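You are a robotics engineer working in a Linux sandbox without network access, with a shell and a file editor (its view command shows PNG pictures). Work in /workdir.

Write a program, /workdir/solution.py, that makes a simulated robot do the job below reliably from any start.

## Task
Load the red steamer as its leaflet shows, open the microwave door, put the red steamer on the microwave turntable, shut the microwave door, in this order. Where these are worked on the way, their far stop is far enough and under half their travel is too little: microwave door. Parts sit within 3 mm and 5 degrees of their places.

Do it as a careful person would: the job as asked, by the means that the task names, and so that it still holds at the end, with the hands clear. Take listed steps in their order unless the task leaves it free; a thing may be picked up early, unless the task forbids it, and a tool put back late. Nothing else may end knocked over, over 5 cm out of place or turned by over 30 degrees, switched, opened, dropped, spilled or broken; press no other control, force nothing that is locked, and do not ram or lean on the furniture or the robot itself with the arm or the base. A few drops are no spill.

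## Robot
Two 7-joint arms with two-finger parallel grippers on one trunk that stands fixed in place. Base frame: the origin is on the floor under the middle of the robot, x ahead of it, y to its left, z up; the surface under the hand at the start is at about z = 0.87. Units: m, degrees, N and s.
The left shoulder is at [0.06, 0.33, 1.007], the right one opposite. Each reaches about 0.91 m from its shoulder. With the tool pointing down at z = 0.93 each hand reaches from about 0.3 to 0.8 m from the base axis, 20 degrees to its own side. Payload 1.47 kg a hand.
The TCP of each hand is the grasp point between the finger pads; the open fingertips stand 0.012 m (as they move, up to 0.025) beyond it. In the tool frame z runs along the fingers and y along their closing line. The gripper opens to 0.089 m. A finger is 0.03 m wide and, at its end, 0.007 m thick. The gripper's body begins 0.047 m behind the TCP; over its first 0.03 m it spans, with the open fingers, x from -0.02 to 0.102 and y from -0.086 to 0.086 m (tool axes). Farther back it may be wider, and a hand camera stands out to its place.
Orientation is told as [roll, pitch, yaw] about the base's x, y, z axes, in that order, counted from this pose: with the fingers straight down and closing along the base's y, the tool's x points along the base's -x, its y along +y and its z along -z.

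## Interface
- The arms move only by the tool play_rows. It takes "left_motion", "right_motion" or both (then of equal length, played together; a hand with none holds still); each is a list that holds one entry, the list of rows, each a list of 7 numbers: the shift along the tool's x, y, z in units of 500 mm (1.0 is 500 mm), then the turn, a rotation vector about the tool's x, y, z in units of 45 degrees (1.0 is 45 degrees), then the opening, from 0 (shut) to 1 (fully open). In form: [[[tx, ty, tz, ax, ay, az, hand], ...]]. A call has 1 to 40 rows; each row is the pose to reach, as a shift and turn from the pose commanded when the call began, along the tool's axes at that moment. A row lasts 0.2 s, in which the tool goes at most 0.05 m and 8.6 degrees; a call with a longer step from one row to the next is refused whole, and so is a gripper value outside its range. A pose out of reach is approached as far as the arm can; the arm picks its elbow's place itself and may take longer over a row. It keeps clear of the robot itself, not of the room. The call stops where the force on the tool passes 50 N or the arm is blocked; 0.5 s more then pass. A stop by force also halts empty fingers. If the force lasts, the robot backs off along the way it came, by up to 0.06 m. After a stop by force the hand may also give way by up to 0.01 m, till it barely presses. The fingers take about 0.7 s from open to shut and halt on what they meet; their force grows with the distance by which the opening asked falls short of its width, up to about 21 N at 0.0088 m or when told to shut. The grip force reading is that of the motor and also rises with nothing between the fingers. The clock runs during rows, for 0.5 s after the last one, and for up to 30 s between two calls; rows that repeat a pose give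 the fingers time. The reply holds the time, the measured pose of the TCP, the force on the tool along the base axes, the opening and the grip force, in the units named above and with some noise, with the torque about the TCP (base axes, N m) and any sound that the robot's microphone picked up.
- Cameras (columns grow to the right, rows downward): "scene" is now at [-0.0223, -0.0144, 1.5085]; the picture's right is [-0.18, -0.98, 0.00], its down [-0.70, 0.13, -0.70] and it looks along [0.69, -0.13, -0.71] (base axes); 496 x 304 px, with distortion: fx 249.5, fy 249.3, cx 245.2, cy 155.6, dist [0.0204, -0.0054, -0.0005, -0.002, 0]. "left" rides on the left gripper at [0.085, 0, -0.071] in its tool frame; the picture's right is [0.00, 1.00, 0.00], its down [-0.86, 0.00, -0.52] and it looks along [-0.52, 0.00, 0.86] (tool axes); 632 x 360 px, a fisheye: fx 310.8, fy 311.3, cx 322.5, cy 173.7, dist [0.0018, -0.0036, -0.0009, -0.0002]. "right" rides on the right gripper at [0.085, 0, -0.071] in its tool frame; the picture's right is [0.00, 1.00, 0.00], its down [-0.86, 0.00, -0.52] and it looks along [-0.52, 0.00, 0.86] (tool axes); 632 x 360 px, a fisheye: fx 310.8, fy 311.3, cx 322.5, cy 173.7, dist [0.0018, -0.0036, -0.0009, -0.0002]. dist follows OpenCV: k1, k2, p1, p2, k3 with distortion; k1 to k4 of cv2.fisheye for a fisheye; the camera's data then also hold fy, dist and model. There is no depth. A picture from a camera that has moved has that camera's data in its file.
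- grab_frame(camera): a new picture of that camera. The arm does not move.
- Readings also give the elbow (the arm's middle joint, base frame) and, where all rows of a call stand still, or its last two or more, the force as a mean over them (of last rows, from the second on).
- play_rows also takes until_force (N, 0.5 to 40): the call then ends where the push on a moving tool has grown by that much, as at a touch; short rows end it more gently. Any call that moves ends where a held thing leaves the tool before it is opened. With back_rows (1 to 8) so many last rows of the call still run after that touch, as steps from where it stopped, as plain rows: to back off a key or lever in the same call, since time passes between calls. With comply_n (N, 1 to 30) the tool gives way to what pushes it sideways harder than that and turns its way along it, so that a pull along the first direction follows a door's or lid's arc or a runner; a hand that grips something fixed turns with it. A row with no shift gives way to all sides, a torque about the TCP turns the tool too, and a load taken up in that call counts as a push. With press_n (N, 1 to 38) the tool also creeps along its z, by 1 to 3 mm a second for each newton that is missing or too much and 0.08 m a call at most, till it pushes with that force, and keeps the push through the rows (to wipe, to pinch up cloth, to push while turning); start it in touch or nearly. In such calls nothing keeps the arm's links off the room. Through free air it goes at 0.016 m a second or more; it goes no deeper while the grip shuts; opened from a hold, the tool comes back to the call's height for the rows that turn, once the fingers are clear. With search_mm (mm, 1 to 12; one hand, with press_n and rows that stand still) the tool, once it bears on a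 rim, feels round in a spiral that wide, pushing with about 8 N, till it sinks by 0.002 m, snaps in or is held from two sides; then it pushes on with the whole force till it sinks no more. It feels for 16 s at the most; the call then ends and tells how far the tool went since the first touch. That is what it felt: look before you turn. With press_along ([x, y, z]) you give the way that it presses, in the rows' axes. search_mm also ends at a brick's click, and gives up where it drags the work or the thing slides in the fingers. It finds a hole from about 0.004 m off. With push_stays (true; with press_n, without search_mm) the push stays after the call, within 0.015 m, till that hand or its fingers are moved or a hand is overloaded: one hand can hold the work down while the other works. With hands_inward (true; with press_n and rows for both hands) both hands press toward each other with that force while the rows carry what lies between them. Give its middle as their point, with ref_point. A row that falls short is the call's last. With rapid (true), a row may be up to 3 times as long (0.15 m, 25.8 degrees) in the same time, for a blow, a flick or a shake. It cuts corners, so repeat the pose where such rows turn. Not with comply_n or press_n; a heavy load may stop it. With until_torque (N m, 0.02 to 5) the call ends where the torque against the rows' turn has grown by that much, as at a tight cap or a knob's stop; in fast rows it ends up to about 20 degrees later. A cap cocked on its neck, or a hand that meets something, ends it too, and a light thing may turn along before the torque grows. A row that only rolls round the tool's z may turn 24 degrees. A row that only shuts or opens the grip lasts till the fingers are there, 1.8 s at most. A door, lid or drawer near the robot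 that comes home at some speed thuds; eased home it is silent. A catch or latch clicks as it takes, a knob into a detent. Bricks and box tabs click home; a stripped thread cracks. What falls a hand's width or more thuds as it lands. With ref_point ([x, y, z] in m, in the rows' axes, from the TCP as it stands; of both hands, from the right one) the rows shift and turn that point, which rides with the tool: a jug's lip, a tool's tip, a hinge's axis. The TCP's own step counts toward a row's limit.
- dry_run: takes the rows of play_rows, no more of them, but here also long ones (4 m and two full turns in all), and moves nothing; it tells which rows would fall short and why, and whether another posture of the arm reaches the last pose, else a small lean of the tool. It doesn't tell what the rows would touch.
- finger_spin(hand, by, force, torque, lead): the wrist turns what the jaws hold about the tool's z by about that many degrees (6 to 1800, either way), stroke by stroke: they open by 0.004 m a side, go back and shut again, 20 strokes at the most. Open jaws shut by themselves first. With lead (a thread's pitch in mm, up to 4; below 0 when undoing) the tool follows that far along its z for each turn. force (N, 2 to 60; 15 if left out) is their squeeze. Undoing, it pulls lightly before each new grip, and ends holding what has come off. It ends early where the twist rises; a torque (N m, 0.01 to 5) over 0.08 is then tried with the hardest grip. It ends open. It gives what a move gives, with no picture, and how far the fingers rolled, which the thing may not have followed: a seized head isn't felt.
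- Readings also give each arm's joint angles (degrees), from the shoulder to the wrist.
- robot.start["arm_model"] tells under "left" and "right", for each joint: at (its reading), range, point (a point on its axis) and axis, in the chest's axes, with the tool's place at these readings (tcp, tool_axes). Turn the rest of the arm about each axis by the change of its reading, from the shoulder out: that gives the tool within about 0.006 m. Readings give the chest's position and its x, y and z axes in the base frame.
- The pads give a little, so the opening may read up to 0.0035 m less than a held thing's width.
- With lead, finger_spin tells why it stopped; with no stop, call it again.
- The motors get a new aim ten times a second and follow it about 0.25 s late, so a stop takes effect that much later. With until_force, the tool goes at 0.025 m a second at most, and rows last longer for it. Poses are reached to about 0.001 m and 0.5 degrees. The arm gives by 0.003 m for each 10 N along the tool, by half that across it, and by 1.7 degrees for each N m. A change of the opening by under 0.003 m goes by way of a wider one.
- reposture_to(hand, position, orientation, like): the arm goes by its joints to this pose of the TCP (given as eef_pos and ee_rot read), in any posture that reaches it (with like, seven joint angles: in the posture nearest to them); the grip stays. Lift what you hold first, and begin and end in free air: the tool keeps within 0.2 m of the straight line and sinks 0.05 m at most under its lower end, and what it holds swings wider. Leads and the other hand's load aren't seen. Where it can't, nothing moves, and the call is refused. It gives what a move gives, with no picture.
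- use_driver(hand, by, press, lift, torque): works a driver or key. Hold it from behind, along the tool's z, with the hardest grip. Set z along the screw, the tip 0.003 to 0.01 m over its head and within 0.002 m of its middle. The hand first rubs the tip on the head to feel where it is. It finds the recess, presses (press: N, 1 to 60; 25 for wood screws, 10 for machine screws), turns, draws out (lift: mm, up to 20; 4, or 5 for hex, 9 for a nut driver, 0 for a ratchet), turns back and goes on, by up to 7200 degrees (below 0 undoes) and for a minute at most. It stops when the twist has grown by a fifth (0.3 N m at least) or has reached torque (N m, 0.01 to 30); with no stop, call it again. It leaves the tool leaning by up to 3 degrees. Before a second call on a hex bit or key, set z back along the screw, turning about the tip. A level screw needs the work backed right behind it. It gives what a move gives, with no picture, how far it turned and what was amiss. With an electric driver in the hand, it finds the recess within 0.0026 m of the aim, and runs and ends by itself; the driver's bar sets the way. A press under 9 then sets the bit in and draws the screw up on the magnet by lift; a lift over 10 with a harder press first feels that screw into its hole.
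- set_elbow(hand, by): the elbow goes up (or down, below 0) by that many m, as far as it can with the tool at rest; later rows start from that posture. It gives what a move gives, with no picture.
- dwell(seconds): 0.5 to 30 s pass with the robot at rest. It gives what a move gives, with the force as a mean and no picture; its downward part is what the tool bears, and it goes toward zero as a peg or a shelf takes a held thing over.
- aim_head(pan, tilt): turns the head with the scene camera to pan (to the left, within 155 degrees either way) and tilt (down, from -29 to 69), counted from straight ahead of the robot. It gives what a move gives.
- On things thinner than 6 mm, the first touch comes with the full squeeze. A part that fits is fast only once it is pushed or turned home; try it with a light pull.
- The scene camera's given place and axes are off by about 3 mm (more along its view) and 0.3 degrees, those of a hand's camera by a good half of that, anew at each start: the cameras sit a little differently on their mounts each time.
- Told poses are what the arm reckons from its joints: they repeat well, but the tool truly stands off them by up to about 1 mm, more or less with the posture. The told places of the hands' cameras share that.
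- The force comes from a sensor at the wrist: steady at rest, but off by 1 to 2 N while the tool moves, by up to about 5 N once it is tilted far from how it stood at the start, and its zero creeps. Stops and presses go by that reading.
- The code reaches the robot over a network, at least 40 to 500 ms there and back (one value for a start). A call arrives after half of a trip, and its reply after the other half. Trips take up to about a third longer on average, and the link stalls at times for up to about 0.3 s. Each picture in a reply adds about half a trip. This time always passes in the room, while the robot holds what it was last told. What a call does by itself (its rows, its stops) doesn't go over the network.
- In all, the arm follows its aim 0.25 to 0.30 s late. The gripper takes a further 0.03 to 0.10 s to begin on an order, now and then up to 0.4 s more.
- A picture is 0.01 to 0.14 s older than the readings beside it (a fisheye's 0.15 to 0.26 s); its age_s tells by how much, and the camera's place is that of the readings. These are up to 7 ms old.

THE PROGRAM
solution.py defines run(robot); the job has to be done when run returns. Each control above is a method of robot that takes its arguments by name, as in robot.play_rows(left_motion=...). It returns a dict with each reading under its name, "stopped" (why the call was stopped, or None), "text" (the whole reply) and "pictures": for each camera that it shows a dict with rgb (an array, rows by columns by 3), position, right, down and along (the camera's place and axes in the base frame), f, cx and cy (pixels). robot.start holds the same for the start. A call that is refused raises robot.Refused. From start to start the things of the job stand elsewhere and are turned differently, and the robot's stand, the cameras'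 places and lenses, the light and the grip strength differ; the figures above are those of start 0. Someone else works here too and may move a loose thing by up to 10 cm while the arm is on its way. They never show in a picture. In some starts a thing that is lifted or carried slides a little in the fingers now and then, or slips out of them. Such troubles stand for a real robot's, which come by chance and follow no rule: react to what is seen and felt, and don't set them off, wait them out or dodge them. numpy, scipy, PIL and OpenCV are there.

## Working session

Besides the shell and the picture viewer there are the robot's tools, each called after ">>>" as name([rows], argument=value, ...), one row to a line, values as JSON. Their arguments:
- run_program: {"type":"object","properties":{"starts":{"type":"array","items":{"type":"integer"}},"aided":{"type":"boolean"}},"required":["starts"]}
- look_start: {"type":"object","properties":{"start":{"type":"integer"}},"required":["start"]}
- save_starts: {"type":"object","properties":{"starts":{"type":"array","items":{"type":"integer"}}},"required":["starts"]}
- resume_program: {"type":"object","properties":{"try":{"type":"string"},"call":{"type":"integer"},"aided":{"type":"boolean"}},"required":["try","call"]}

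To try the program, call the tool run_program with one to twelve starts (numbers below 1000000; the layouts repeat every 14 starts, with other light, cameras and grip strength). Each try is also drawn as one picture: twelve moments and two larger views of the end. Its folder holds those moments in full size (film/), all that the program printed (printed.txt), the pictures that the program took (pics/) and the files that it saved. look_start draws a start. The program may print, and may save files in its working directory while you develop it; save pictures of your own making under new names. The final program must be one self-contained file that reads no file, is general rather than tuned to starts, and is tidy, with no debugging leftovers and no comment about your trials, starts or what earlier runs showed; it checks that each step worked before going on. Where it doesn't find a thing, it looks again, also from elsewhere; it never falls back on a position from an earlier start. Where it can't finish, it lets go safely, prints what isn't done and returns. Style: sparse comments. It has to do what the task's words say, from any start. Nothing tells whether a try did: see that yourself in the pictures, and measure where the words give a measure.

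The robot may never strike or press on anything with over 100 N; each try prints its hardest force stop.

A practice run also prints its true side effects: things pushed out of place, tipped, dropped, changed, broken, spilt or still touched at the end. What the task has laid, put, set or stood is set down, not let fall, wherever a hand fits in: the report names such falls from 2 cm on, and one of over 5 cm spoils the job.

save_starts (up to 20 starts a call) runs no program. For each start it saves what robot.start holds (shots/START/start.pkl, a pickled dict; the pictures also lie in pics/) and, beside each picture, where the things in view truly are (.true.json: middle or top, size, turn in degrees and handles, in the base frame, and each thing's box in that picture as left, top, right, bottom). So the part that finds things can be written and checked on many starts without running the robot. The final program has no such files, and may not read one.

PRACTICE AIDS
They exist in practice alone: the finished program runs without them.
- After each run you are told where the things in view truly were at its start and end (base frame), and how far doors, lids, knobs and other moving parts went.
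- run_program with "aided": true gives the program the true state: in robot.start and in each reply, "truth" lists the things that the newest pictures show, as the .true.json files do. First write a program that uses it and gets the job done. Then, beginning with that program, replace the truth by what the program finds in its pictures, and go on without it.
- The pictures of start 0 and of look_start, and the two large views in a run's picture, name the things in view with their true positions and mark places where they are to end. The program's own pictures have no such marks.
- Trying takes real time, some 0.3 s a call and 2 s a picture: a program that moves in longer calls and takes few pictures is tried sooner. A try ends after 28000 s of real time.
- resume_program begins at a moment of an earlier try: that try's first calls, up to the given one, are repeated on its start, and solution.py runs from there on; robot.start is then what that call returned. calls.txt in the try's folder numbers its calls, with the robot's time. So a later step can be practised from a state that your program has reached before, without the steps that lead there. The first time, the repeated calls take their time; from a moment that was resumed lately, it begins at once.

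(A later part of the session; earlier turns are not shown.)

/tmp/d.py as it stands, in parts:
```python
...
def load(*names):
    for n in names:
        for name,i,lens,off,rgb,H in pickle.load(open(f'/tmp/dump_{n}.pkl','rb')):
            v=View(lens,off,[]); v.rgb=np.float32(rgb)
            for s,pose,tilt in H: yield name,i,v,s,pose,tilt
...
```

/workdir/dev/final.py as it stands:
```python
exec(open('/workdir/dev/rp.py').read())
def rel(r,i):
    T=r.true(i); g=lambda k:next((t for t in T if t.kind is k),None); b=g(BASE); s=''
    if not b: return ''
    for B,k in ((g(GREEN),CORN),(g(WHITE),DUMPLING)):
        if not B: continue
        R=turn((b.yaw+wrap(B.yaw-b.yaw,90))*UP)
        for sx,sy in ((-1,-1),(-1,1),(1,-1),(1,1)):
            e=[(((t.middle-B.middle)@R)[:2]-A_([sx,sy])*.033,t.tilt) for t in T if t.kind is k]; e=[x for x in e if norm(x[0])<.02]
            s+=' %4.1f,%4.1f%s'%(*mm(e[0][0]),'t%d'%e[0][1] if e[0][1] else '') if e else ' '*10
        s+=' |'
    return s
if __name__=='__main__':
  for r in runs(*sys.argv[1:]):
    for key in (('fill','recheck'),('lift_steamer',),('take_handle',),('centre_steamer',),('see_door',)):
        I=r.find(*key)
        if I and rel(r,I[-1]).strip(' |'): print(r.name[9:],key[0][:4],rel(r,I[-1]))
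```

```bash
cd /workdir && export OMP_NUM_THREADS=1 && python3 dev/story.py 039; python3 dev/final.py 039; cat dev/rp.py; python3 - <<'E'
import pickle,numpy as np
s,L=pickle.load(open('runs/039_start140/log.pkl','rb'))
for i,(n,w,kw,r) in enumerate(L):
    if i>18: print(i,n,'/'.join(w[-4:]), r if isinstance(r,str) else (r.get('stopped'), r.get('right_eef_pos'), r.get('right_joint angles')))
E
```

```text
039_start140  |prepare@0 .Sec |stand_back@34 . |prepare@36 .Sec |stand_back@70 .
039_start141  |prepare@0 .Secmg |place_base@38 ePTLoe |add_layer@68 ePTLol |fill@98 rePTLorePTLorePTLorePTLor |add_layer@213 ePTLol |fill@245 rePTLorePTLorePTLorePTLor |add_layer@363 ePTLol |add_plug@391 rePTL[snap@415]or |open_door@422 .Ud.D.d |carry_in@460 r. |centre_steamer@481 . |shut_door@492 .D[click@508].d
039_start142  |prepare@0 .Secmg |place_base@38 ePTLoe |add_layer@67 ePTLol |fill@98 rePTLorePTLorePTLorePTLor |add_layer@219 ePTLol |fill@250 rePTLorePTLorePTLorePTLor |add_layer@368 ePTLol |add_plug@396 rePTL[snap@418]or |open_door@425 .Ud.D.d |carry_in@461 r. |centre_steamer@482 . |shut_door@493 .D[click@509].d
039_start143  |prepare@0 .Secmg |place_base@41 eePTLoe |add_layer@74 ePTLol |fill@106 rePTLorePTLorePTLorePTLor |add_layer@221 ePTLol |fill@251 rePTLorePTLorePTLorePTLor |add_layer@370 ePTLol |add_plug@398 rePTL[snap@421]or |open_door@428 .Ud.D.d |carry_in@463 r. |centre_steamer@483 . |shut_door@494 .D[click@510].d
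039_start144  |prepare@0 .Sececec |stand_back@55 . |prepare@57 .Sececmg |place_base@111 eePTLoe |add_layer@142 ePTLol |fill@169 rePTLorePTLorePTLorePTLor |add_layer@290 ePTLol |fill@320 rePTLorePTLorePTLorePTLor |add_layer@437 ePTLol |add_plug@464 rePTLTLTL[snap@497]or |open_door@504 .Ud.D.d |carry_in@540 r. |centre_steamer@560 . |shut_door@571 .D[click@587].d
039_start145  |prepare@0 .Secmg |place_base@41 ePTLoe |add_layer@70 ePTLol |fill@101 rePTLorePTLorePTLorePTLor |add_layer@219 ePTLol |fill@250 rePTLorePTLorePTLorePTLor |add_layer@366 ePTLol |add_plug@394 rePTL[snap@418]or |open_door@425 .Ud.D.d |carry_in@460 r. |centre_steamer@480 . |shut_door@491 .D[click@507].d
039_start146  |prepare@0 .Secmg |place_base@41 eePTLoe |add_layer@72 ePTLol |fill@103 rePTLorePTLorePTLorePTLor |add_layer@218 ePTLol |fill@249 rePTLorePTLorePTLorePTLor |add_layer@367 ePTLol |add_plug@393 rePTL[snap@415]or |open_door@422 .Ud.D.d |carry_in@457 r. |centre_steamer@477 . |shut_door@488 .D[click@504].d
039_start147  |prepare@0 .Secmg |place_base@40 ePTLoe |add_layer@70 ePTLol |fill@101 rePTLorePTLTLTLTLTLTLTLTLorePTLorePTLor |add_layer@259 ePTLol |fill@291 rePTLorePTLorePTLorePTLor |add_layer@407 ePTLol |add_plug@435 rePTL[snap@460]or |open_door@467 .Ud.D.d |carry_in@502 r. |centre_steamer@522 . |shut_door@533 .D[click@549].d
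039_start148  |prepare@0 .Secmg |place_base@40 ePTLoe |add_layer@70 ePTLol |fill@100 rePTLorePTLorePTLorePTLor |add_layer@217 ePTLol |fill@250 rePTLorePTLorePTLorePTLor |add_layer@367 ePTLol |add_plug@396 rePTL[snap@420]or |open_door@427 .Ud.D.d |carry_in@462 r. |centre_steamer@481 . |shut_door@492 .D[click@508].d
039_start149  |prepare@0 .Secmg |place_base@41 ePTLoe |add_layer@71 ePTLol |fill@102 rePTLorePTLorePTLorePTLor |add_layer@214 ePTLol |fill@246 rePTLorePTLorePTLorePTLor |add_layer@363 ePTLol |add_plug@395 rePTL[snap@418]or |open_door@425 .Ud.D.d |carry_in@464 r. |centre_steamer@485 . |shut_door@496 .D[click@513].d
039_start150  |prepare@0 .Secmg |place_base@43 ePTLoe |add_layer@73 ePTLol |fill@104 rePTLTLTLTLTLTLTLTLorePTLTLTLTLTLTLTLTLorePTLorePTLor |add_layer@299 ePTLol |fill@332 rePTLorePTLorePTLorePTLor |add_layer@447 ePTLol |add_plug@475 rePTL[snap@498]or |open_door@505 .Ud.D.d |carry_in@543 r. |centre_steamer@564 . |shut_door@575 .D[click@591].d
039_start151  |prepare@0 .Secmg |place_base@41 ePTLoe |add_layer@71 ePTLol |fill@104 rePTLorePTLorePTLorePTLor |add_layer@221 ePTLol |fill@254 rePTLorePTLorePTLorePTLor |add_layer@370 ePrePTLol |add_plug@411 rePTL[snap@436]or |open_door@443 .Ud.D.d |carry_in@479 r. |centre_steamer@500 . |shut_door@511 .D[click@527].d
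141 fill   0.0, 1.0  0.0, 0.0  1.0, 1.0 -0.0, 1.0 |  0.0, 1.0  0.0, 1.0  1.0, 0.0 -0.0, 1.0 |
141 take   0.0, 1.0  0.0, 0.0  1.0, 1.0 -0.0, 1.0 |  1.0, 0.0  1.0, 0.0  1.0,-1.0           |
141 cent  -0.3, 1.2 -0.7, 0.7  1.1, 1.2 -0.2, 0.9 |  1.4,-0.2  2.0,-0.9  0.7,-0.7           |
141 see_  -0.3, 1.2 -0.7, 0.7  1.1, 1.2 -0.2, 0.9 |  1.4,-0.2  2.0,-0.9  0.7,-0.7           |
142 fill   0.4,-0.4  0.6,-0.4  0.4,-0.6  0.6,-0.6 |  1.4,-0.5  1.6,-0.4  1.4,-0.6  0.6, 0.4 |
142 take   0.4,-0.4            0.4,-0.6  0.6,-0.6 |            1.6, 0.6  0.4, 0.4  0.6, 0.4 |
142 cent   2.8,-0.1            1.3,-0.6  0.4, 0.4 |            1.6,-0.1  1.6, 0.4  1.3, 0.1 |
142 see_   2.8,-0.1            1.3,-0.6  0.4, 0.4 |            1.6,-0.1  1.6, 0.4  1.3, 0.1 |
143 fill   0.0, 1.0  1.0, 1.0  1.0, 0.0 -0.0, 0.0 | -1.0, 1.0  1.0, 1.0  0.0,-1.0 -0.0,-1.0 |
144 fill   1.6, 0.4 -0.6,-0.6  0.6,-0.4  1.5,-1.4 |  1.6,-0.6  0.4, 1.4  0.6, 0.6  1.4,-0.4 |
144 take   1.6, 0.4  0.4,-0.6  0.6, 0.6  1.4,-0.4 |  1.6,-0.6  0.4, 0.4 -0.4,-0.4  0.4,-0.4 |
144 cent   0.8, 0.4  0.4,-0.8  0.6, 0.6  1.1,-0.8 |  1.8, 0.2  1.8, 0.9  0.6, 0.6  1.3, 0.1 |
144 see_   0.8, 0.4  0.4,-0.8  0.6, 0.6  1.1,-0.8 |  1.8, 0.2  1.8, 0.9  0.6, 0.6  1.3, 0.1 |
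145 fill   0.6, 0.4  0.4, 0.4 -1.4, 0.5 -0.6,-0.4 |  0.6,-0.6  0.4,-0.6  0.6,-0.4  0.4,-0.4 |
146 fill  -1.0, 0.0  0.0, 0.0 -0.0, 1.0 -1.0, 1.0 | -1.0,-1.0  0.0, 0.0 -0.0, 0.0 -2.0, 0.0 |
147 fill   0.0, 1.0  1.0, 0.0  0.0, 0.0 -0.0,-1.0 | -1.0, 0.0 -1.0, 1.0 -1.0, 0.0 -1.0, 0.0 |
148 fill  -1.0, 1.0 -1.0, 1.0 -1.0, 0.0 -1.0, 1.0 | -1.0,-1.0 -1.0, 0.0  0.0,-1.0 -1.0, 0.0 |
149 fill   1.0, 1.0  1.0, 1.0  0.0, 1.0  1.0, 0.0 |  1.0, 0.0  1.0, 1.0  1.0, 0.0  1.0, 0.0 |
149 take   1.0, 1.0  1.0, 1.0  0.0, 1.0  1.0, 0.0 |  1.0, 0.0  1.0, 0.0            1.0, 0.0 |
149 cent   2.0, 1.1  0.8, 1.1  0.6, 0.6  1.3, 0.1 |  1.8, 0.2  1.6,-0.1            1.1,-0.8 |
149 see_   2.0, 1.1  0.8, 1.1  0.6, 0.6  1.3, 0.1 |  1.8, 0.2  1.6,-0.1            1.1,-0.8 |
150 fill   0.6, 0.4  0.4,-0.6  1.6, 0.6 -0.6,-0.4 |  0.6,-0.6 -0.6,-0.6  0.6, 0.6  0.4, 0.6 |
150 take   0.6,-0.6  0.4,-1.6  1.6,-0.4           |  0.6,-0.6 -0.6,-0.6  0.6, 0.6  0.4, 0.6 |
150 cent  -0.1, 0.6  1.6,-0.1  0.6, 0.6           |  1.6,-0.8  1.4,-1.1  0.6, 0.6  1.3, 0.1 |
150 see_   0.1, 1.6  1.6,-0.1  0.6, 0.6           |  1.6,-0.8  1.4,-1.1  0.6, 0.6  1.3, 0.1 |
151 fill   1.0, 0.0 -1.0, 0.0 -0.0, 0.0 -1.0,-1.0 | -1.0,-1.0 -1.0,-1.0 -0.0,-1.0 -0.0, 0.0 |
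151 take   1.0, 1.0           -0.0, 0.0 -1.0,-1.0 | -1.0,-1.0 -1.0,-1.0 -1.0,-1.0 -0.0, 0.0 |
151 cent   0.1, 1.6            0.4,-0.4 -0.8,-0.4 |  1.1, 1.4  0.6, 0.1  0.4,-0.4  1.1,-0.8 |
151 see_   0.1, 1.6            0.4,-0.4 -0.8,-0.4 |  1.1, 1.4  0.6, 0.1  0.4,-0.4  1.1,-0.8 |
"""Run(name): logged calls + pictures with truth. R.replay(version) re-runs the program on the log."""
import sys,json,glob,time,traceback,pickle,os
sys.path.insert(0,'/workdir/dev'); from ld import tile,label
for f in ([os.environ['VER']] if 'VER' in os.environ else ['/workdir/src/a_arm.py','/workdir/src/b_vision.py','/workdir/src/c_task.py']): exec(compile(open(f).read(),f,'exec'))
np.set_printoptions(suppress=True,linewidth=190,precision=4); A_=np.array
NAMES={'red steamer':BASE,'green steamer basket':GREEN,'white steamer basket':WHITE,'red steamer lid':LID,'corn piece':CORN,'dumpling':DUMPLING,'white vent plug':PLUG}
def mm(v): return (np.array(v)*1000).round(1)
def true(T,kind=None):
    out=[]
    for t in T:
        k=NAMES.get(t['name'])
        if k and kind in (None,k):
            ya=t['yaw']+90; c=A_(t['centre'])+(0.022*unit(ya) if k is BASE else 0)
            x=Thing(k,(at(c,t['foot_top_z'][0]),turn(ya*UP))); x.tilt=t['tilt']; out.append(x)
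    return out
class Run:
    class Refused(Exception): pass
    def __init__(s,name):
        s.name=name; d=f'/workdir/runs/{name}'; s.start,s.log=pickle.load(open(d+'/log.pkl','rb')); s.i=0
        fs=sorted((f for f in glob.glob(d+'/pics/*.png') if '/000_' not in f),key=lambda f:int(f.split('/')[-1].split('_')[0]))
        s.pics=[i for i,l in enumerate(s.log) if isinstance(l[3],dict) and l[3].get('pictures')]; it=iter(fs); s.file={}
        for i in s.pics:
            for c in s.log[i][3]['pictures']: f=next(it); s.file[i,f[:-4].split('_')[-1]]=f
        s.pics=[i for i in s.pics if s.log[i][0]=='grab_frame']; s.job=Job(s)
        n=int(name.split('start')[1])%14; s.o=A_([t for t in json.load(open(f'/workdir/shots/{n}/pics/000_left.true.json'))['things'] if t['name']=='microwave door'][0]['pivot'])-[.634,.351,1.04]
    def where(s,i): return '/'.join(s.log[i][1])
    def find(s,*keys): return [i for i in s.pics if all(k in s.where(i) for k in keys)]
    def picture(s,i):
        c=s.log[i][2]['camera']; return dict(s.log[i][3]['pictures'][c],rgb=cv2.imread(s.file[i,c])[...,::-1].copy())
    def state(s,i):
        r=next((l[3] for l in s.log[i::-1] if isinstance(l[3],dict) and 'right_eef_pos' in l[3]),s.start); s.job.left.read(r); s.job.right.read(r); return s.job
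    def view(s,i): return s.state(i).view(s.log[i][2]['camera'],s.picture(i))
    def true(s,i,kind=None): return true(s.log[i][3].get('truth',[]),kind)
    def calibrate(s):
        I=[i for i in s.find('calibrate') if 'find' not in s.where(i)][-5:]; V=[s.view(i) for i in I]; t=surest(spot([BASE],V[2:3],V[2].mount[0],.2,.87,.2))[0]
        s.base=fit(edge_model(BASE),t.pose,V,(.005,.005,0),(0,0,3),(.008,.004,.002,.002),calibrate=True); s.V=V; return s
    def __getattr__(s,name):
        def call(**kw):
            n,w,k,r=s.log[s.i]; assert n==name,(s.i,n,name); s.i+=1
            if isinstance(r,str): raise s.Refused(r)
            if n=='grab_frame': s.last=s.i-1; return dict(r,pictures={k['camera']:s.picture(s.i-1)})
            return r
        return call
def draw(v,model,pose,size=70,sc=2):
    X,n,_=model((v.mount[0]-pose[0])@pose[1]); uv=v.project(pose[0]+X@pose[1].T); c=uv.mean(0)
    M=np.array([[sc,0,size*sc-c[0]*sc],[0,sc,size*sc-c[1]*sc]]); im=cv2.warpAffine(np.nan_to_num(v.rgb,nan=60),M,(int(2*size*sc),)*2,flags=cv2.INTER_CUBIC)
    for u in (uv-c+size)*sc: cv2.circle(im,(int(round(u[0])),int(round(u[1]))),0,(0,255,255),-1)
    return im
def runs(*pre): return [Run(os.path.basename(d)) for p in pre for d in sorted(glob.glob(f'/workdir/runs/{p}' + ('' if 'start' in p else '_*')),key=lambda d:int(d.split('start')[1]))]
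def err(r,i,t):
    T=r.true(i,t.kind)
    if not T: return None
    x=min(T,key=lambda x:norm(x.middle-t.middle)); return mm(t.middle-x.middle)
def trace(r,a,b,kind=None):
    for i in range(a,min(b,len(r.log))):
        n,w,k,x=r.log[i]
        if n=='grab_frame': print(i,'PIC','/'.join(w[-3:]),[(t.pose[0].round(3).tolist(),t.tilt) for t in r.true(i,kind)] if kind else ''); continue
        h=k.get('hand','left' if 'left_motion' in k else 'right')
        print(i,'/'.join(w[-3:-1]),x[h+'_eef_pos'],x[h+'_width'],x[h+'_force'],(x['stopped'] or '').split(':')[-1][:28],*[l for l in x['text'].split('\n') if 'heard' in l])
def prep(r,measure=False):
    j=r.job; R=turn(-.95*UP); j.oven=(at(r.o,0)+[.634,.351,0]-R@HINGE,R); j.site=(at(r.o,0)+[.2997,-.313,.87],turn(-90*UP))
    if measure:
        r.calibrate(); V=[r.view(i) for i in r.find('measure_microwave')[-3:]]
        j.oven=fit(face_model(FACE), j.oven, V, (0.01, 0.01, 0), (0, 0, 2), (0.012, 0.006, 0.003, 0.002))[0]
    return j
19 reposture_to examine/look/travel/swing_to (None, [0.3769, -0.4793, 1.0881], [-17.8, -45.5, -1.2, 143.5, -13.2, 58.0, 29.3])
20 reposture_to examine/look/travel/swing_to (None, [0.2718, -0.3426, 1.0074], [24.3, -84.9, 0.5, 168.9, -25.8, 79.1, 58.3])
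21 grab_frame find/examine/look/view (None, None, None)
22 reposture_to calibrate/look/travel/swing_to (None, [0.3175, -0.3298, 0.978], [17.3, -25.1, 2.0, 140.1, -20.0, 88.6, 141.2])
23 grab_frame prepare/calibrate/look/view (None, None, None)
24 reposture_to calibrate/look/travel/swing_to (None, [0.2839, -0.3299, 1.0381], [33.4, -58.9, 0.5, 153.2, -30.4, 89.3, 97.7])
25 grab_frame prepare/calibrate/look/view (None, None, None)
26 reposture_to calibrate/look/travel/swing_to (None, [0.2814, -0.3322, 0.9779], [31.9, -64.0, 0.4, 165.0, -31.1, 80.4, 95.3])
27 grab_frame prepare/calibrate/look/view (None, None, None)
28 reposture_to calibrate/look/travel/swing_to (None, [0.2768, -0.3886, 1.0382], [22.5, -85.7, -38.4, 154.2, -19.9, 82.3, -39.9])
29 reposture_to calibrate/look/travel/swing_to (None, [0.2768, -0.3885, 1.0381], [22.5, -85.7, -38.4, 154.2, -19.9, 82.3, -39.8])
30 reposture_to calibrate/look/travel/swing_to (None, [0.2757, -0.3883, 1.0382], [22.4, -85.9, -38.3, 154.3, -19.8, 82.5, -39.8])
31 reposture_to calibrate/look/travel/swing_to (None, [0.2767, -0.3883, 1.0384], [22.5, -85.7, -38.4, 154.2, -19.9, 82.3, -39.8])
32 reposture_to calibrate/look/travel/swing_to (None, [0.2756, -0.388, 1.0484], [21.5, -83.9, -36.7, 152.8, -17.5, 82.6, -40.9])
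33 reposture_to calibrate/look/travel/swing_to (None, [0.2755, -0.3878, 1.0989], [17.1, -74.9, -30.4, 144.6, -7.8, 84.6, -46.0])
34 reposture_to stand_back/park/travel/swing_to (None, [0.3305, -0.6005, 1.2], [-43.7, -12.9, -1.1, 91.7, -0.2, 101.3, -4.6])
35 reposture_to stand_back/park/travel/swing_to (None, [0.3302, -0.5996, 1.2002], [-43.6, -13.1, -1.1, 91.9, -0.2, 101.2, -4.6])
36 reposture_to prepare/park/travel/swing_to (None, [0.3302, -0.5996, 1.2001], [-43.6, -13.1, -1.1, 91.9, -0.2, 101.2, -4.6])
37 reposture_to survey/look/travel/swing_to (None, [0.4778, -0.176, 1.0753], [20.3, -28.9, 0.0, 138.4, -0.4, 39.6, 0.3])
38 grab_frame prepare/survey/look/view (None, None, None)
39 reposture_to survey/look/travel/swing_to (None, [0.5534, -0.2152, 1.0816], [13.8, -22.2, -1.2, 148.4, -2.8, -1.8, 2.1])
40 reposture_to survey/look/travel/swing_to (None, [0.6253, -0.2701, 1.0757], [11.1, -4.5, -4.9, 116.2, -0.5, 37.3, 0.2])
41 grab_frame prepare/survey/look/view (None, None, None)
42 reposture_to survey/look/travel/swing_to (None, [0.6234, -0.4576, 1.0765], [1.3, -2.9, -13.9, 114.3, -1.0, 37.6, 0.6])
43 grab_frame prepare/survey/look/view (None, None, None)
44 reposture_to survey/look/travel/swing_to (None, [0.4646, -0.4537, 1.0762], [-16.3, -33.6, -0.7, 141.4, -0.5, 41.4, 0.2])
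45 grab_frame prepare/survey/look/view (None, None, None)
46 reposture_to survey/look/travel/swing_to (None, [0.4645, -0.3064, 1.0757], [3.2, -37.6, 0.2, 144.1, -0.2, 42.7, 0.2])
47 grab_frame prepare/survey/look/view (None, None, None)
48 reposture_to survey/look/travel/swing_to (None, [0.3046, -0.3664, 1.0751], [-8.4, -77.1, -0.1, 159.2, 0.0, 66.8, 0.1])
49 grab_frame prepare/survey/look/view (None, None, None)
50 reposture_to survey/look/travel/swing_to (None, [0.329, -0.4709, 1.275], [-26.6, -46.6, -0.5, 114.5, -0.5, 81.1, 0.5])
51 reposture_to survey/look/travel/swing_to (None, [0.3107, -0.5959, 1.0751], [-45.5, -46.7, -1.0, 149.1, -0.9, 46.8, 0.5])
52 grab_frame prepare/survey/look/view (None, None, None)
53 reposture_to survey/look/travel/swing_to (None, [0.316, -0.8305, 1.0755], [-59.3, -5.7, -3.5, 117.7, -0.5, 37.0, 0.4])
54 grab_frame prepare/survey/look/view (None, None, None)
55 reposture_to examine/look/travel/swing_to (None, [0.379, -0.4793, 1.0878], [-17.5, -45.0, -1.6, 143.2, -13.1, 58.0, 29.3])
56 reposture_to examine/look/travel/swing_to (None, [0.2732, -0.3425, 1.0075], [24.3, -84.7, -0.1, 168.9, -25.9, 78.6, 57.7])
57 grab_frame find/examine/look/view (None, None, None)
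58 reposture_to calibrate/look/travel/swing_to (None, [0.3178, -0.3306, 0.979], [16.9, -25.1, 2.2, 139.9, -20.0, 88.8, 141.1])
59 grab_frame prepare/calibrate/look/view (None, None, None)
60 reposture_to calibrate/look/travel/swing_to (None, [0.2845, -0.3309, 1.0394], [33.3, -58.9, 0.4, 153.1, -30.5, 89.3, 97.2])
61 grab_frame prepare/calibrate/look/view (None, None, None)
62 reposture_to calibrate/look/travel/swing_to (None, [0.2818, -0.3326, 0.9792], [32.1, -63.8, 0.2, 164.7, -31.2, 80.8, 95.5])
63 grab_frame prepare/calibrate/look/view (None, None, None)
64 reposture_to calibrate/look/travel/swing_to (None, [0.2773, -0.389, 1.0393], [22.7, -86.1, -38.4, 154.2, -20.3, 82.3, -39.5])
65 reposture_to calibrate/look/travel/swing_to (None, [0.2773, -0.3888, 1.0391], [22.8, -86.1, -38.4, 154.2, -20.3, 82.3, -39.4])
66 reposture_to calibrate/look/travel/swing_to (None, [0.2762, -0.3888, 1.0391], [22.6, -86.3, -38.3, 154.3, -20.2, 82.4, -39.4])
67 reposture_to calibrate/look/travel/swing_to (None, [0.2772, -0.389, 1.039], [22.7, -86.1, -38.4, 154.2, -20.3, 82.2, -39.4])
68 reposture_to calibrate/look/travel/swing_to (None, [0.2761, -0.3887, 1.0499], [21.7, -84.2, -36.6, 152.7, -17.8, 82.5, -40.6])
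69 reposture_to calibrate/look/travel/swing_to (None, [0.2767, -0.3895, 1.0999], [16.1, -74.3, -30.2, 144.4, -7.2, 84.2, -47.0])
70 reposture_to stand_back/park/travel/swing_to (None, [0.3299, -0.6002, 1.1997], [-44.4, -13.0, -0.6, 91.8, 0.0, 101.3, -4.8])
71 reposture_to stand_back/park/travel/swing_to (None, [0.3298, -0.6, 1.1996], [-44.3, -13.1, -0.6, 91.9, -0.1, 101.2, -4.9])
```

```bash
cd /workdir && cat src/a_arm.py
```

```text
"""Loads the steamer, opens the microwave, sets the steamer on the turntable and shuts the door."""
import contextlib
import itertools
import warnings
from collections import namedtuple

import cv2
import numpy as np
from scipy import ndimage
from scipy.spatial.transform import Rotation

warnings.filterwarnings("ignore", message="Gimbal lock")

UP = np.array([0.0, 0.0, 1.0])
DOWN = np.diag([-1.0, 1.0, -1.0])
SPAN = 0.0888
EYE = np.array([0.085, 0.0, -0.071])
EMPTY = np.zeros((0, 4))


class Trouble(Exception):
    pass


# ---------------------------------------------------------------- geometry

def unit(az):
    az = np.radians(az)
    return np.stack([np.cos(az), np.sin(az), 0 * az], -1)


def heading(v):
    return np.degrees(np.arctan2(v[1], v[0]))


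def wrap(angle, period=360):
    return (angle + period / 2) % period - period / 2


def norm(v):
    return np.linalg.norm(v, axis=-1)


def at(p, z):
    return np.array([p[0], p[1], z])


def turn(vector):
    return Rotation.from_rotvec(vector, degrees=True).as_matrix()


def turn_of(R):
    return Rotation.from_matrix(R).as_rotvec(degrees=True)


def down(yaw, lean=0.0, toward=0.0):
    """Fingers down with the camera on the side `yaw`, the tips leaning toward a heading."""
    return turn(lean * unit(toward - 90)) @ turn((yaw + 180) * UP) @ DOWN


def level(az, dip=0.0, roll=0.0):
    """Fingers along the heading `az`; with no roll the camera is on top."""
    return down(az, 90 - dip, az) @ turn(roll * UP)


def compose(a, b):
    return a[0] + a[1] @ b[0], a[1] @ b[1]


def inverse(a):
    return -a[0] @ a[1], a[1].T


def raised(pose, by):
    return pose[0] + by * UP, pose[1]


def backed(pose, by):
    return pose[0] - by * pose[1][:, 2], pose[1]


def between(a, b, step, swing):
    (p0, R0), (p1, R1) = a, b
    w = turn_of(R1 @ R0.T)
    n = int(max(norm(p1 - p0) / step, norm(w) / swing)) + 1
    return [(p0 + (p1 - p0) * k / n, turn(w * k / n) @ R0) for k in range(1, n + 1)]


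def tip_length(opening):
    return np.interp(opening, [0, 0.02, 0.036, 0.045, 0.06, 0.075, SPAN],
                     [0.0245, 0.025, 0.0246, 0.0237, 0.0211, 0.0171, 0.0122])


def block(centre, half, z0, z1, yaw=0.0, rounding=0.0):
    return np.array([centre[0], centre[1], (z0 + z1) / 2, half[0], half[1], (z1 - z0) / 2, yaw, rounding])


def post(centre, radius, z0, z1):
    return block(centre, (radius, radius), z0, z1, rounding=radius)


def clearance(balls, blocks):
    """Least gap between balls (..., n, 4) and upright blocks."""
    gap = np.ones(balls.shape[:-2])
    for b in blocks:
        d = np.abs((balls[..., :3] - b[:3]) @ turn(b[6] * UP)) - b[3:6]
        flat = d[..., :2] + b[7]
        d = np.stack([norm(np.maximum(flat, 0)) + np.minimum(flat.max(-1), 0) - b[7], d[..., 2]], -1)
        gap = np.minimum(gap, (norm(np.maximum(d, 0)) + np.minimum(d.max(-1), 0) - balls[..., 3]).min(-1))
    return gap


def moved(balls, p, R):
    centres = np.asarray(p)[..., None, :] + balls[:, :3] @ np.swapaxes(R, -1, -2)
    return np.concatenate([centres, np.broadcast_to(balls[:, 3:], centres.shape[:-1] + (1,))], -1)


def hand_balls(p, R, opening):
    y, z = opening / 2, tip_length(opening)
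    half = [(x, y + 0.003, z - h, 0.005) for x in (-0.011, 0, 0.011) for h in (0.005, 0.018, 0.032)]
    half += [(0, y + 0.007, z - 0.018, 0.008), (0, y + 0.007, z - 0.033, 0.009), (0, y + 0.008, z - 0.05, 0.016),
             (0, 0.036 + 0.8 * y, -0.056, 0.02), (0, 0.03 + 0.4 * y, -0.08, 0.025), (0, 0.025, -0.075, 0.028),
             (0, 0.015, -0.11, 0.04), (-0.03, 0.008, -0.1, 0.025)]
    middle = [(0.091, 0, -0.081, 0.029), (0.055, 0, -0.115, 0.025), (0, 0, -0.15, 0.045)]
    return moved(np.array(half + [(a, -b, c, r) for a, b, c, r in half] + middle), p, R)


def hand_gaps(poses, opening, blocks):
    return clearance(hand_balls(*map(np.array, zip(*poses)), opening), blocks)


# ---------------------------------------------------------------- arms

class Chain:
    """Kinematics of one arm, for many postures at once."""

    def __init__(self, start, side):
        model = start["arm_model"][side]
        axes, origin = np.array(start["chest axes"]), np.array(start["chest position"])
        self.zero = np.array(model["at"])
        self.low, self.high = np.array(model["range"]).T
        self.low[5] = max(self.low[5], -58)  # reposture_to bends the wrist no farther
        self.points = np.array(model["point"]) @ axes + origin
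        self.axes = np.array(model["axis"]) @ axes
        self.axes /= norm(self.axes)[:, None]
        self.tcp = np.array(model["tcp"]) @ axes + origin
        self.tool = turn(turn_of((np.array(model["tool_axes"]) @ axes).T))
        self.shoulder = self.points[0]

    def fk(self, q):
        q = np.atleast_2d(q)
        turns = turn((self.axes * (q - self.zero)[..., None]).reshape(-1, 3)).reshape(-1, 7, 3, 3)
        R, t = np.tile(np.eye(3), (len(q), 1, 1)), np.zeros((len(q), 3))
        points, axes = [], []
        for j in range(7):
            points.append(R @ self.points[j] + t)
            axes.append(R @ self.axes[j])
            R = R @ turns[:, j]
            t = points[j] - R @ self.points[j]
        return R @ self.tcp + t, R @ self.tool, points, axes

    def ik(self, p, R, q, steps, swivel=1.0):
        for _ in range(steps):
            p0, R0, points, axes = self.fk(q)
            error = np.c_[p - p0, 0.25 * np.radians(turn_of(R @ R0.transpose(0, 2, 1)))]
            size = norm(error)
            if size.max() < 2e-4:
                break
            J = np.stack([np.c_[np.cross(a, p0 - c), 0.25 * a] for a, c in zip(axes, points)], 1)
            J[:, 2] *= swivel
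            error *= np.minimum(1, 0.08 / (size + 1e-9))[:, None]
            step = J @ np.linalg.solve(J.transpose(0, 2, 1) @ J + 1e-4 * np.eye(6), error[..., None])
            q = np.clip(q + np.degrees(step[..., 0]), self.low + 3, self.high - 3)
        return q, size < 1e-3

    def postures(self, p, R):
        wrist = p - 0.247 * R[:, 2] - self.shoulder
        if norm(wrist) > 0.73:
            return []
        bearing = heading(wrist) * np.sign(self.axes[0, 2])
        upright = R[2, 2] < -0.75
        swivels = (0, -40, 40) if upright else (0, -15, 15, -30, 30, -50, 50, -80, 80)
        wrists = [(0, 90)] if upright else itertools.product((-120, 0, 120), (-60, 80))
        seeds = [(bearing - s, 10, s, 90, *w, roll) for w in wrists for s in swivels for roll in (-120, 0, 120)]
        q, ok = self.ik(p, R, np.array(seeds, float), 45, swivel=0.0)
        return q[ok][np.unique(np.round(q[ok] / 5), axis=0, return_index=True)[1]]

    def follow(self, q, poses):
        """The postures that straight moves through the poses lead to, and whether they get there."""
        trail, ok = [q], np.ones(len(q), bool)
        for a, b in zip(poses, poses[1:]):
            for p, R in between(a, b, 0.04, 10):
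                q, reached = self.ik(p, R, q, 6)
                trail.append(q)
                ok &= reached
        return np.array(trail), ok

    def balls(self, q, opening):
        """Balls that cover the links, and those that cover the hand."""
        p, R, c, a = self.fk(q)
        forearm = a[4] * np.sum((c[4] - c[3]) * a[4], -1, keepdims=True)
        links = [(c[1] + k * (c[2] - c[1]), 0.065) for k in (0.5, 0.75)]
        links += [(c[3] + k * a[3], 0.055) for k in (-0.045, 0.045)]
        links += [(c[4] - k * forearm, r) for k, r in ((0.8, 0.07), (0.6, 0.055), (0.45, 0.05), (0.3, 0.05), (0.15, 0.055))]
        links += [(c[4] + k * a[5], 0.045) for k in (-0.03, 0.03)]
        links += [(p - k * R[:, :, 2], 0.045) for k in (0.19, 0.23, 0.27)]
        return np.stack([np.c_[centre, np.full(len(p), r)] for centre, r in links], 1), hand_balls(p, R, opening)


class Arm:
    def __init__(self, robot, side, room):
        self.robot, self.side, self.room = robot, side, room
        self.chain = Chain(robot.start, side)
        self.other = None
        self.load = EMPTY
        self.sounds = ""
        self.opening = robot.start[side + "_width"]
        self.read(robot.start)

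    def read(self, reply):
        side = self.side
        self.p = np.array(reply[side + "_eef_pos"], float)
        self.R = Rotation.from_euler("xyz", reply[side + "_ee_rot"], degrees=True).as_matrix() @ DOWN
        self.q = np.array(reply[side + "_joint angles"], float)
        self.width, self.squeeze = reply[side + "_width"], reply[side + "_gripper_force"]
        self.force = np.array(reply.get(side + "_mean force", reply[side + "_force"]), float)
        self.stopped = reply.get("stopped") or ""
        # A light hold on something soft can be reported as lost while it lasts.
        self.blocked = self.stopped and not (self.opening > 0 and "left the tool" in self.stopped)
        self.sounds += reply.get("text", "").partition("heard")[2].partition("\n")[0]

    @property
    def pose(self):
        return self.p, self.R

    def covers(self, camera):
        """Groups of balls round the parts of this arm that a camera may see."""
        links, hand = (balls[0] + (0, 0, 0, 0.002) for balls in self.chain.balls(self.q, self.width))
        if camera != self.side:
            return [links[k:k + 2] for k in range(len(links) - 1)] + [hand]
        hand = hand_balls(self.p, self.R, self.width) + (0, 0, 0, 0.002)
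        return [hand[k + i:k + j] for k in (0, 17) for i, j in ((0, 11), (10, 12), (11, 13))] + [moved(self.load, *self.pose)]

    def play(self, poses, **options):
        """Goes through closely spaced poses; tells whether it got to the last."""
        for _ in range(len(poses) // 40 + 5):
            part = poses[:40]
            rows = [np.r_[(p - self.p) @ self.R / 0.5, turn_of(self.R.T @ R) / 45, np.clip(self.opening / SPAN, 0, 1)] for p, R in part]
            self.read(self.robot.play_rows(**{self.side + "_motion": [np.array(rows).tolist()]}, **options))
            if self.blocked:
                break
            poses = poses[np.argmin([norm(p - self.p) for p, _ in part]) if self.stopped else 40:]
            if not poses:
                return True
        return False

    def move(self, p=None, R=None, step=0.035, swing=7.0):
        goal = (self.p if p is None else p, self.R if R is None else R)
        return self.play(between(self.pose, goal, step, swing) + [goal])

    def settle(self, p, R, **pace):
        if not self.move(p, R, **pace):
            return False
        return (norm(p - self.p) < 0.0004 and norm(turn_of(R @ self.R.T)) < 0.3) or self.move(p, R)

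    def touch(self, p, force, step=0.001):
        """Creeps toward p; tells whether it met something. A jolt can stop it too, so a stop has to repeat."""
        R, last, before, way = self.R, None, self.force, p - self.p
        for _ in range(6):
            if self.play(between(self.pose, (p, R), step, 1), until_force=force if last is None else 1.25 * force):
                return (before - self.force) @ way > 0.7 * force * norm(way)
            if norm(p - self.p) < 0.0025 or "force" not in self.stopped or (last is not None and norm(self.p - last) < 0.0015):
                break
            last = self.p
        return True

    def grip(self, opening):
        """Sets the opening and waits till the fingers are at rest."""
        self.opening = opening
        for _ in range(4):
            before = self.width
            self.play([self.pose] * 2)
            if abs(self.width - max(before, opening)) < 0.001:
                break

    def gaps(self, q, hand=True):
        """How far each posture keeps from the room and from the robot itself."""
        links, palm = self.chain.balls(q, self.width)
        balls = np.concatenate([links, palm, moved(self.load, *self.chain.fk(q)[:2])], 1) if hand else links
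        other = np.concatenate(self.other.chain.balls(self.other.q, self.other.width), 1)[0]
        body = [post(b, b[3], b[2] - b[3], b[2] + b[3]) for b in other[other[:, 3] > 0.015] + (0, 0, 0, 0.03)]
        body += [block((-0.1, 0), (0.23, 0.45), 0, 0.75), post((-0.06, 0), 0.1, 0, 1.6)]
        own = norm(palm[:, :, None, :3] - links[:, None, :7, :3]) - palm[:, :, None, 3] - links[:, None, :7, 3]
        bases = [post(arm.chain.shoulder, 0.11, 0, 1.08) for arm in (self, self.other)]
        return np.minimum.reduce([clearance(balls, self.room() + body), own.min((1, 2)) + 0.03,
                                  clearance(np.concatenate([links[:, 8:], palm], 1), bases) + 0.02])

    def plan(self, poses):
        """Postures for the first pose from which straight moves lead through the others, the best first."""
        q = self.chain.postures(*poses[0])
        if len(q) == 0:
            return []
        trail, ok = self.chain.follow(q, poses)
        if not ok.any():
            return []
        trail = trail[:, ok]
        gap = self.gaps(trail.reshape(-1, 7), hand=False).reshape(trail.shape[:2]).min(0)
        slack = np.minimum(trail - self.chain.low, self.chain.high - trail).min((0, 2))
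        slack = np.minimum(slack, 75 - np.abs(trail[..., 3] - 98).max(0))
        merit = np.minimum(gap, 0.05) + 0.003 * np.minimum(slack, 15)
        merit -= 1e-4 * np.abs(trail[..., 2]).max(0) + 1e-5 * norm(trail[0] - self.q)
        return [(merit[k], trail[0, k]) for k in np.argsort(-merit) if gap[k] > 0.008 and slack[k] > 4]

    def detours(self, goal):
        yield []
        line = np.linspace(self.q, goal, 5)
        p, R = self.chain.fk(line)[:2]
        ends = p[[0, 0, 2, 4, 4], 2]
        for heights, lean in itertools.product([ends, *(max(ends[::4]) + rise for rise in (0.01, 0.05, 0.1, 0.2))], (0, 25)):
            p[:, 2] = heights
            above, ok = self.chain.ik(p, turn(lean * unit(heading((p - self.chain.shoulder).T) - 90)) @ R, line, 15)
            yield from (above[k] for k in ([2], [0], [4], [1], [3], [1, 3], [0, 4]) if ok[k].all())
        rng = np.random.default_rng(0)
        vias = line[2] + rng.normal(size=(600, 7)) * rng.uniform(10, 60, (600, 1))
        vias = np.clip(vias, self.chain.low + 10, self.chain.high - 10)
        vias = vias[(self.gaps(vias) > 0.05) & (vias[:, 3] > 35)]
        if len(self.load):
            vias = vias[self.chain.fk(vias)[1][:, 2, 2] < -0.7]
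        yield from vias[np.argsort(norm(vias - self.q) + norm(vias - goal))][:60, None]

    def routes(self, goal):
        """Lists of postures that lead to the goal; first those that keep well clear of everything but near their ends."""
        ends, tight = np.array([self.q, goal]), []
        end_gaps = self.gaps(ends)
        for vias in self.detours(goal) if end_gaps[1] > 0.002 else ():
            stops = [*vias, goal]
            path = np.concatenate([np.linspace(a, b, int(np.abs(b - a).max() / 3) + 3) for a, b in zip([self.q] + stops, stops)])
            gaps, wanted = self.gaps(path), (end_gaps - 0.003 + 0.0007 * np.abs(path[:, None] - ends).max(-1)).min(1)
            shortfall, danger = ((np.minimum(wanted, margin) - gaps).max() for margin in (0.03, 0.008))
            if shortfall <= 0:
                yield stops
            elif danger <= 0:
                tight.append((shortfall, stops))
        yield from (stops for _, stops in sorted(tight, key=lambda route: route[0]))

    def hops(self, a, b):
        """Splits a swing so that the tool keeps near a straight line in each part."""
        p = self.chain.fk(np.linspace(a, b, 13))[0]
        if norm(p - np.linspace(p[0], p[-1], 13)).max() > 0.14 or p[:, 2].min() < min(p[0, 2], p[-1, 2]) - 0.03:
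            return self.hops(a, (a + b) / 2) + self.hops((a + b) / 2, b)
        return [b]

    def swing_to(self, q, tolerance=0.03):
        """Goes by the joints; tells whether the arm took the posture that was asked."""
        p, R = self.chain.fk(q)[:2]
        angles = Rotation.from_matrix(R[0] @ DOWN).as_euler("xyz", degrees=True)
        self.read(self.robot.reposture_to(hand=self.side, position=p[0].tolist(), orientation=angles.tolist(), like=q.tolist()))
        asked, taken = self.chain.balls(np.array([q, self.q]), self.width)[0]
        return not self.stopped and norm(asked - taken).max() < tolerance

    def travel(self, *poses):
        """Goes through free air to the first pose, in a posture that suits the others."""
        for skip_goals, skip_routes in ((0, 0), (0, 0), (0, 4), (1, 0), (1, 8), (2, 0), (0, 12), (0, 16)):
            routes = (stops for _, goal in self.plan(poses)[skip_goals:][:4] for stops in self.routes(goal))
            stops = next(itertools.islice(routes, skip_routes, None), None)
            if not stops:
                continue
            *vias, goal = (q for a, b in zip([self.q] + stops, stops) for q in self.hops(a, b))
            with contextlib.suppress(self.robot.Refused):
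                if all(map(self.swing_to, vias)) and self.swing_to(goal, 0.06):
                    return
                if self.stopped and "left the tool" not in self.stopped:
                    raise Trouble(f"the {self.side} arm has met something")
        raise Trouble(f"the {self.side} arm finds no way to {np.round(poses[0][0], 2)}")
```

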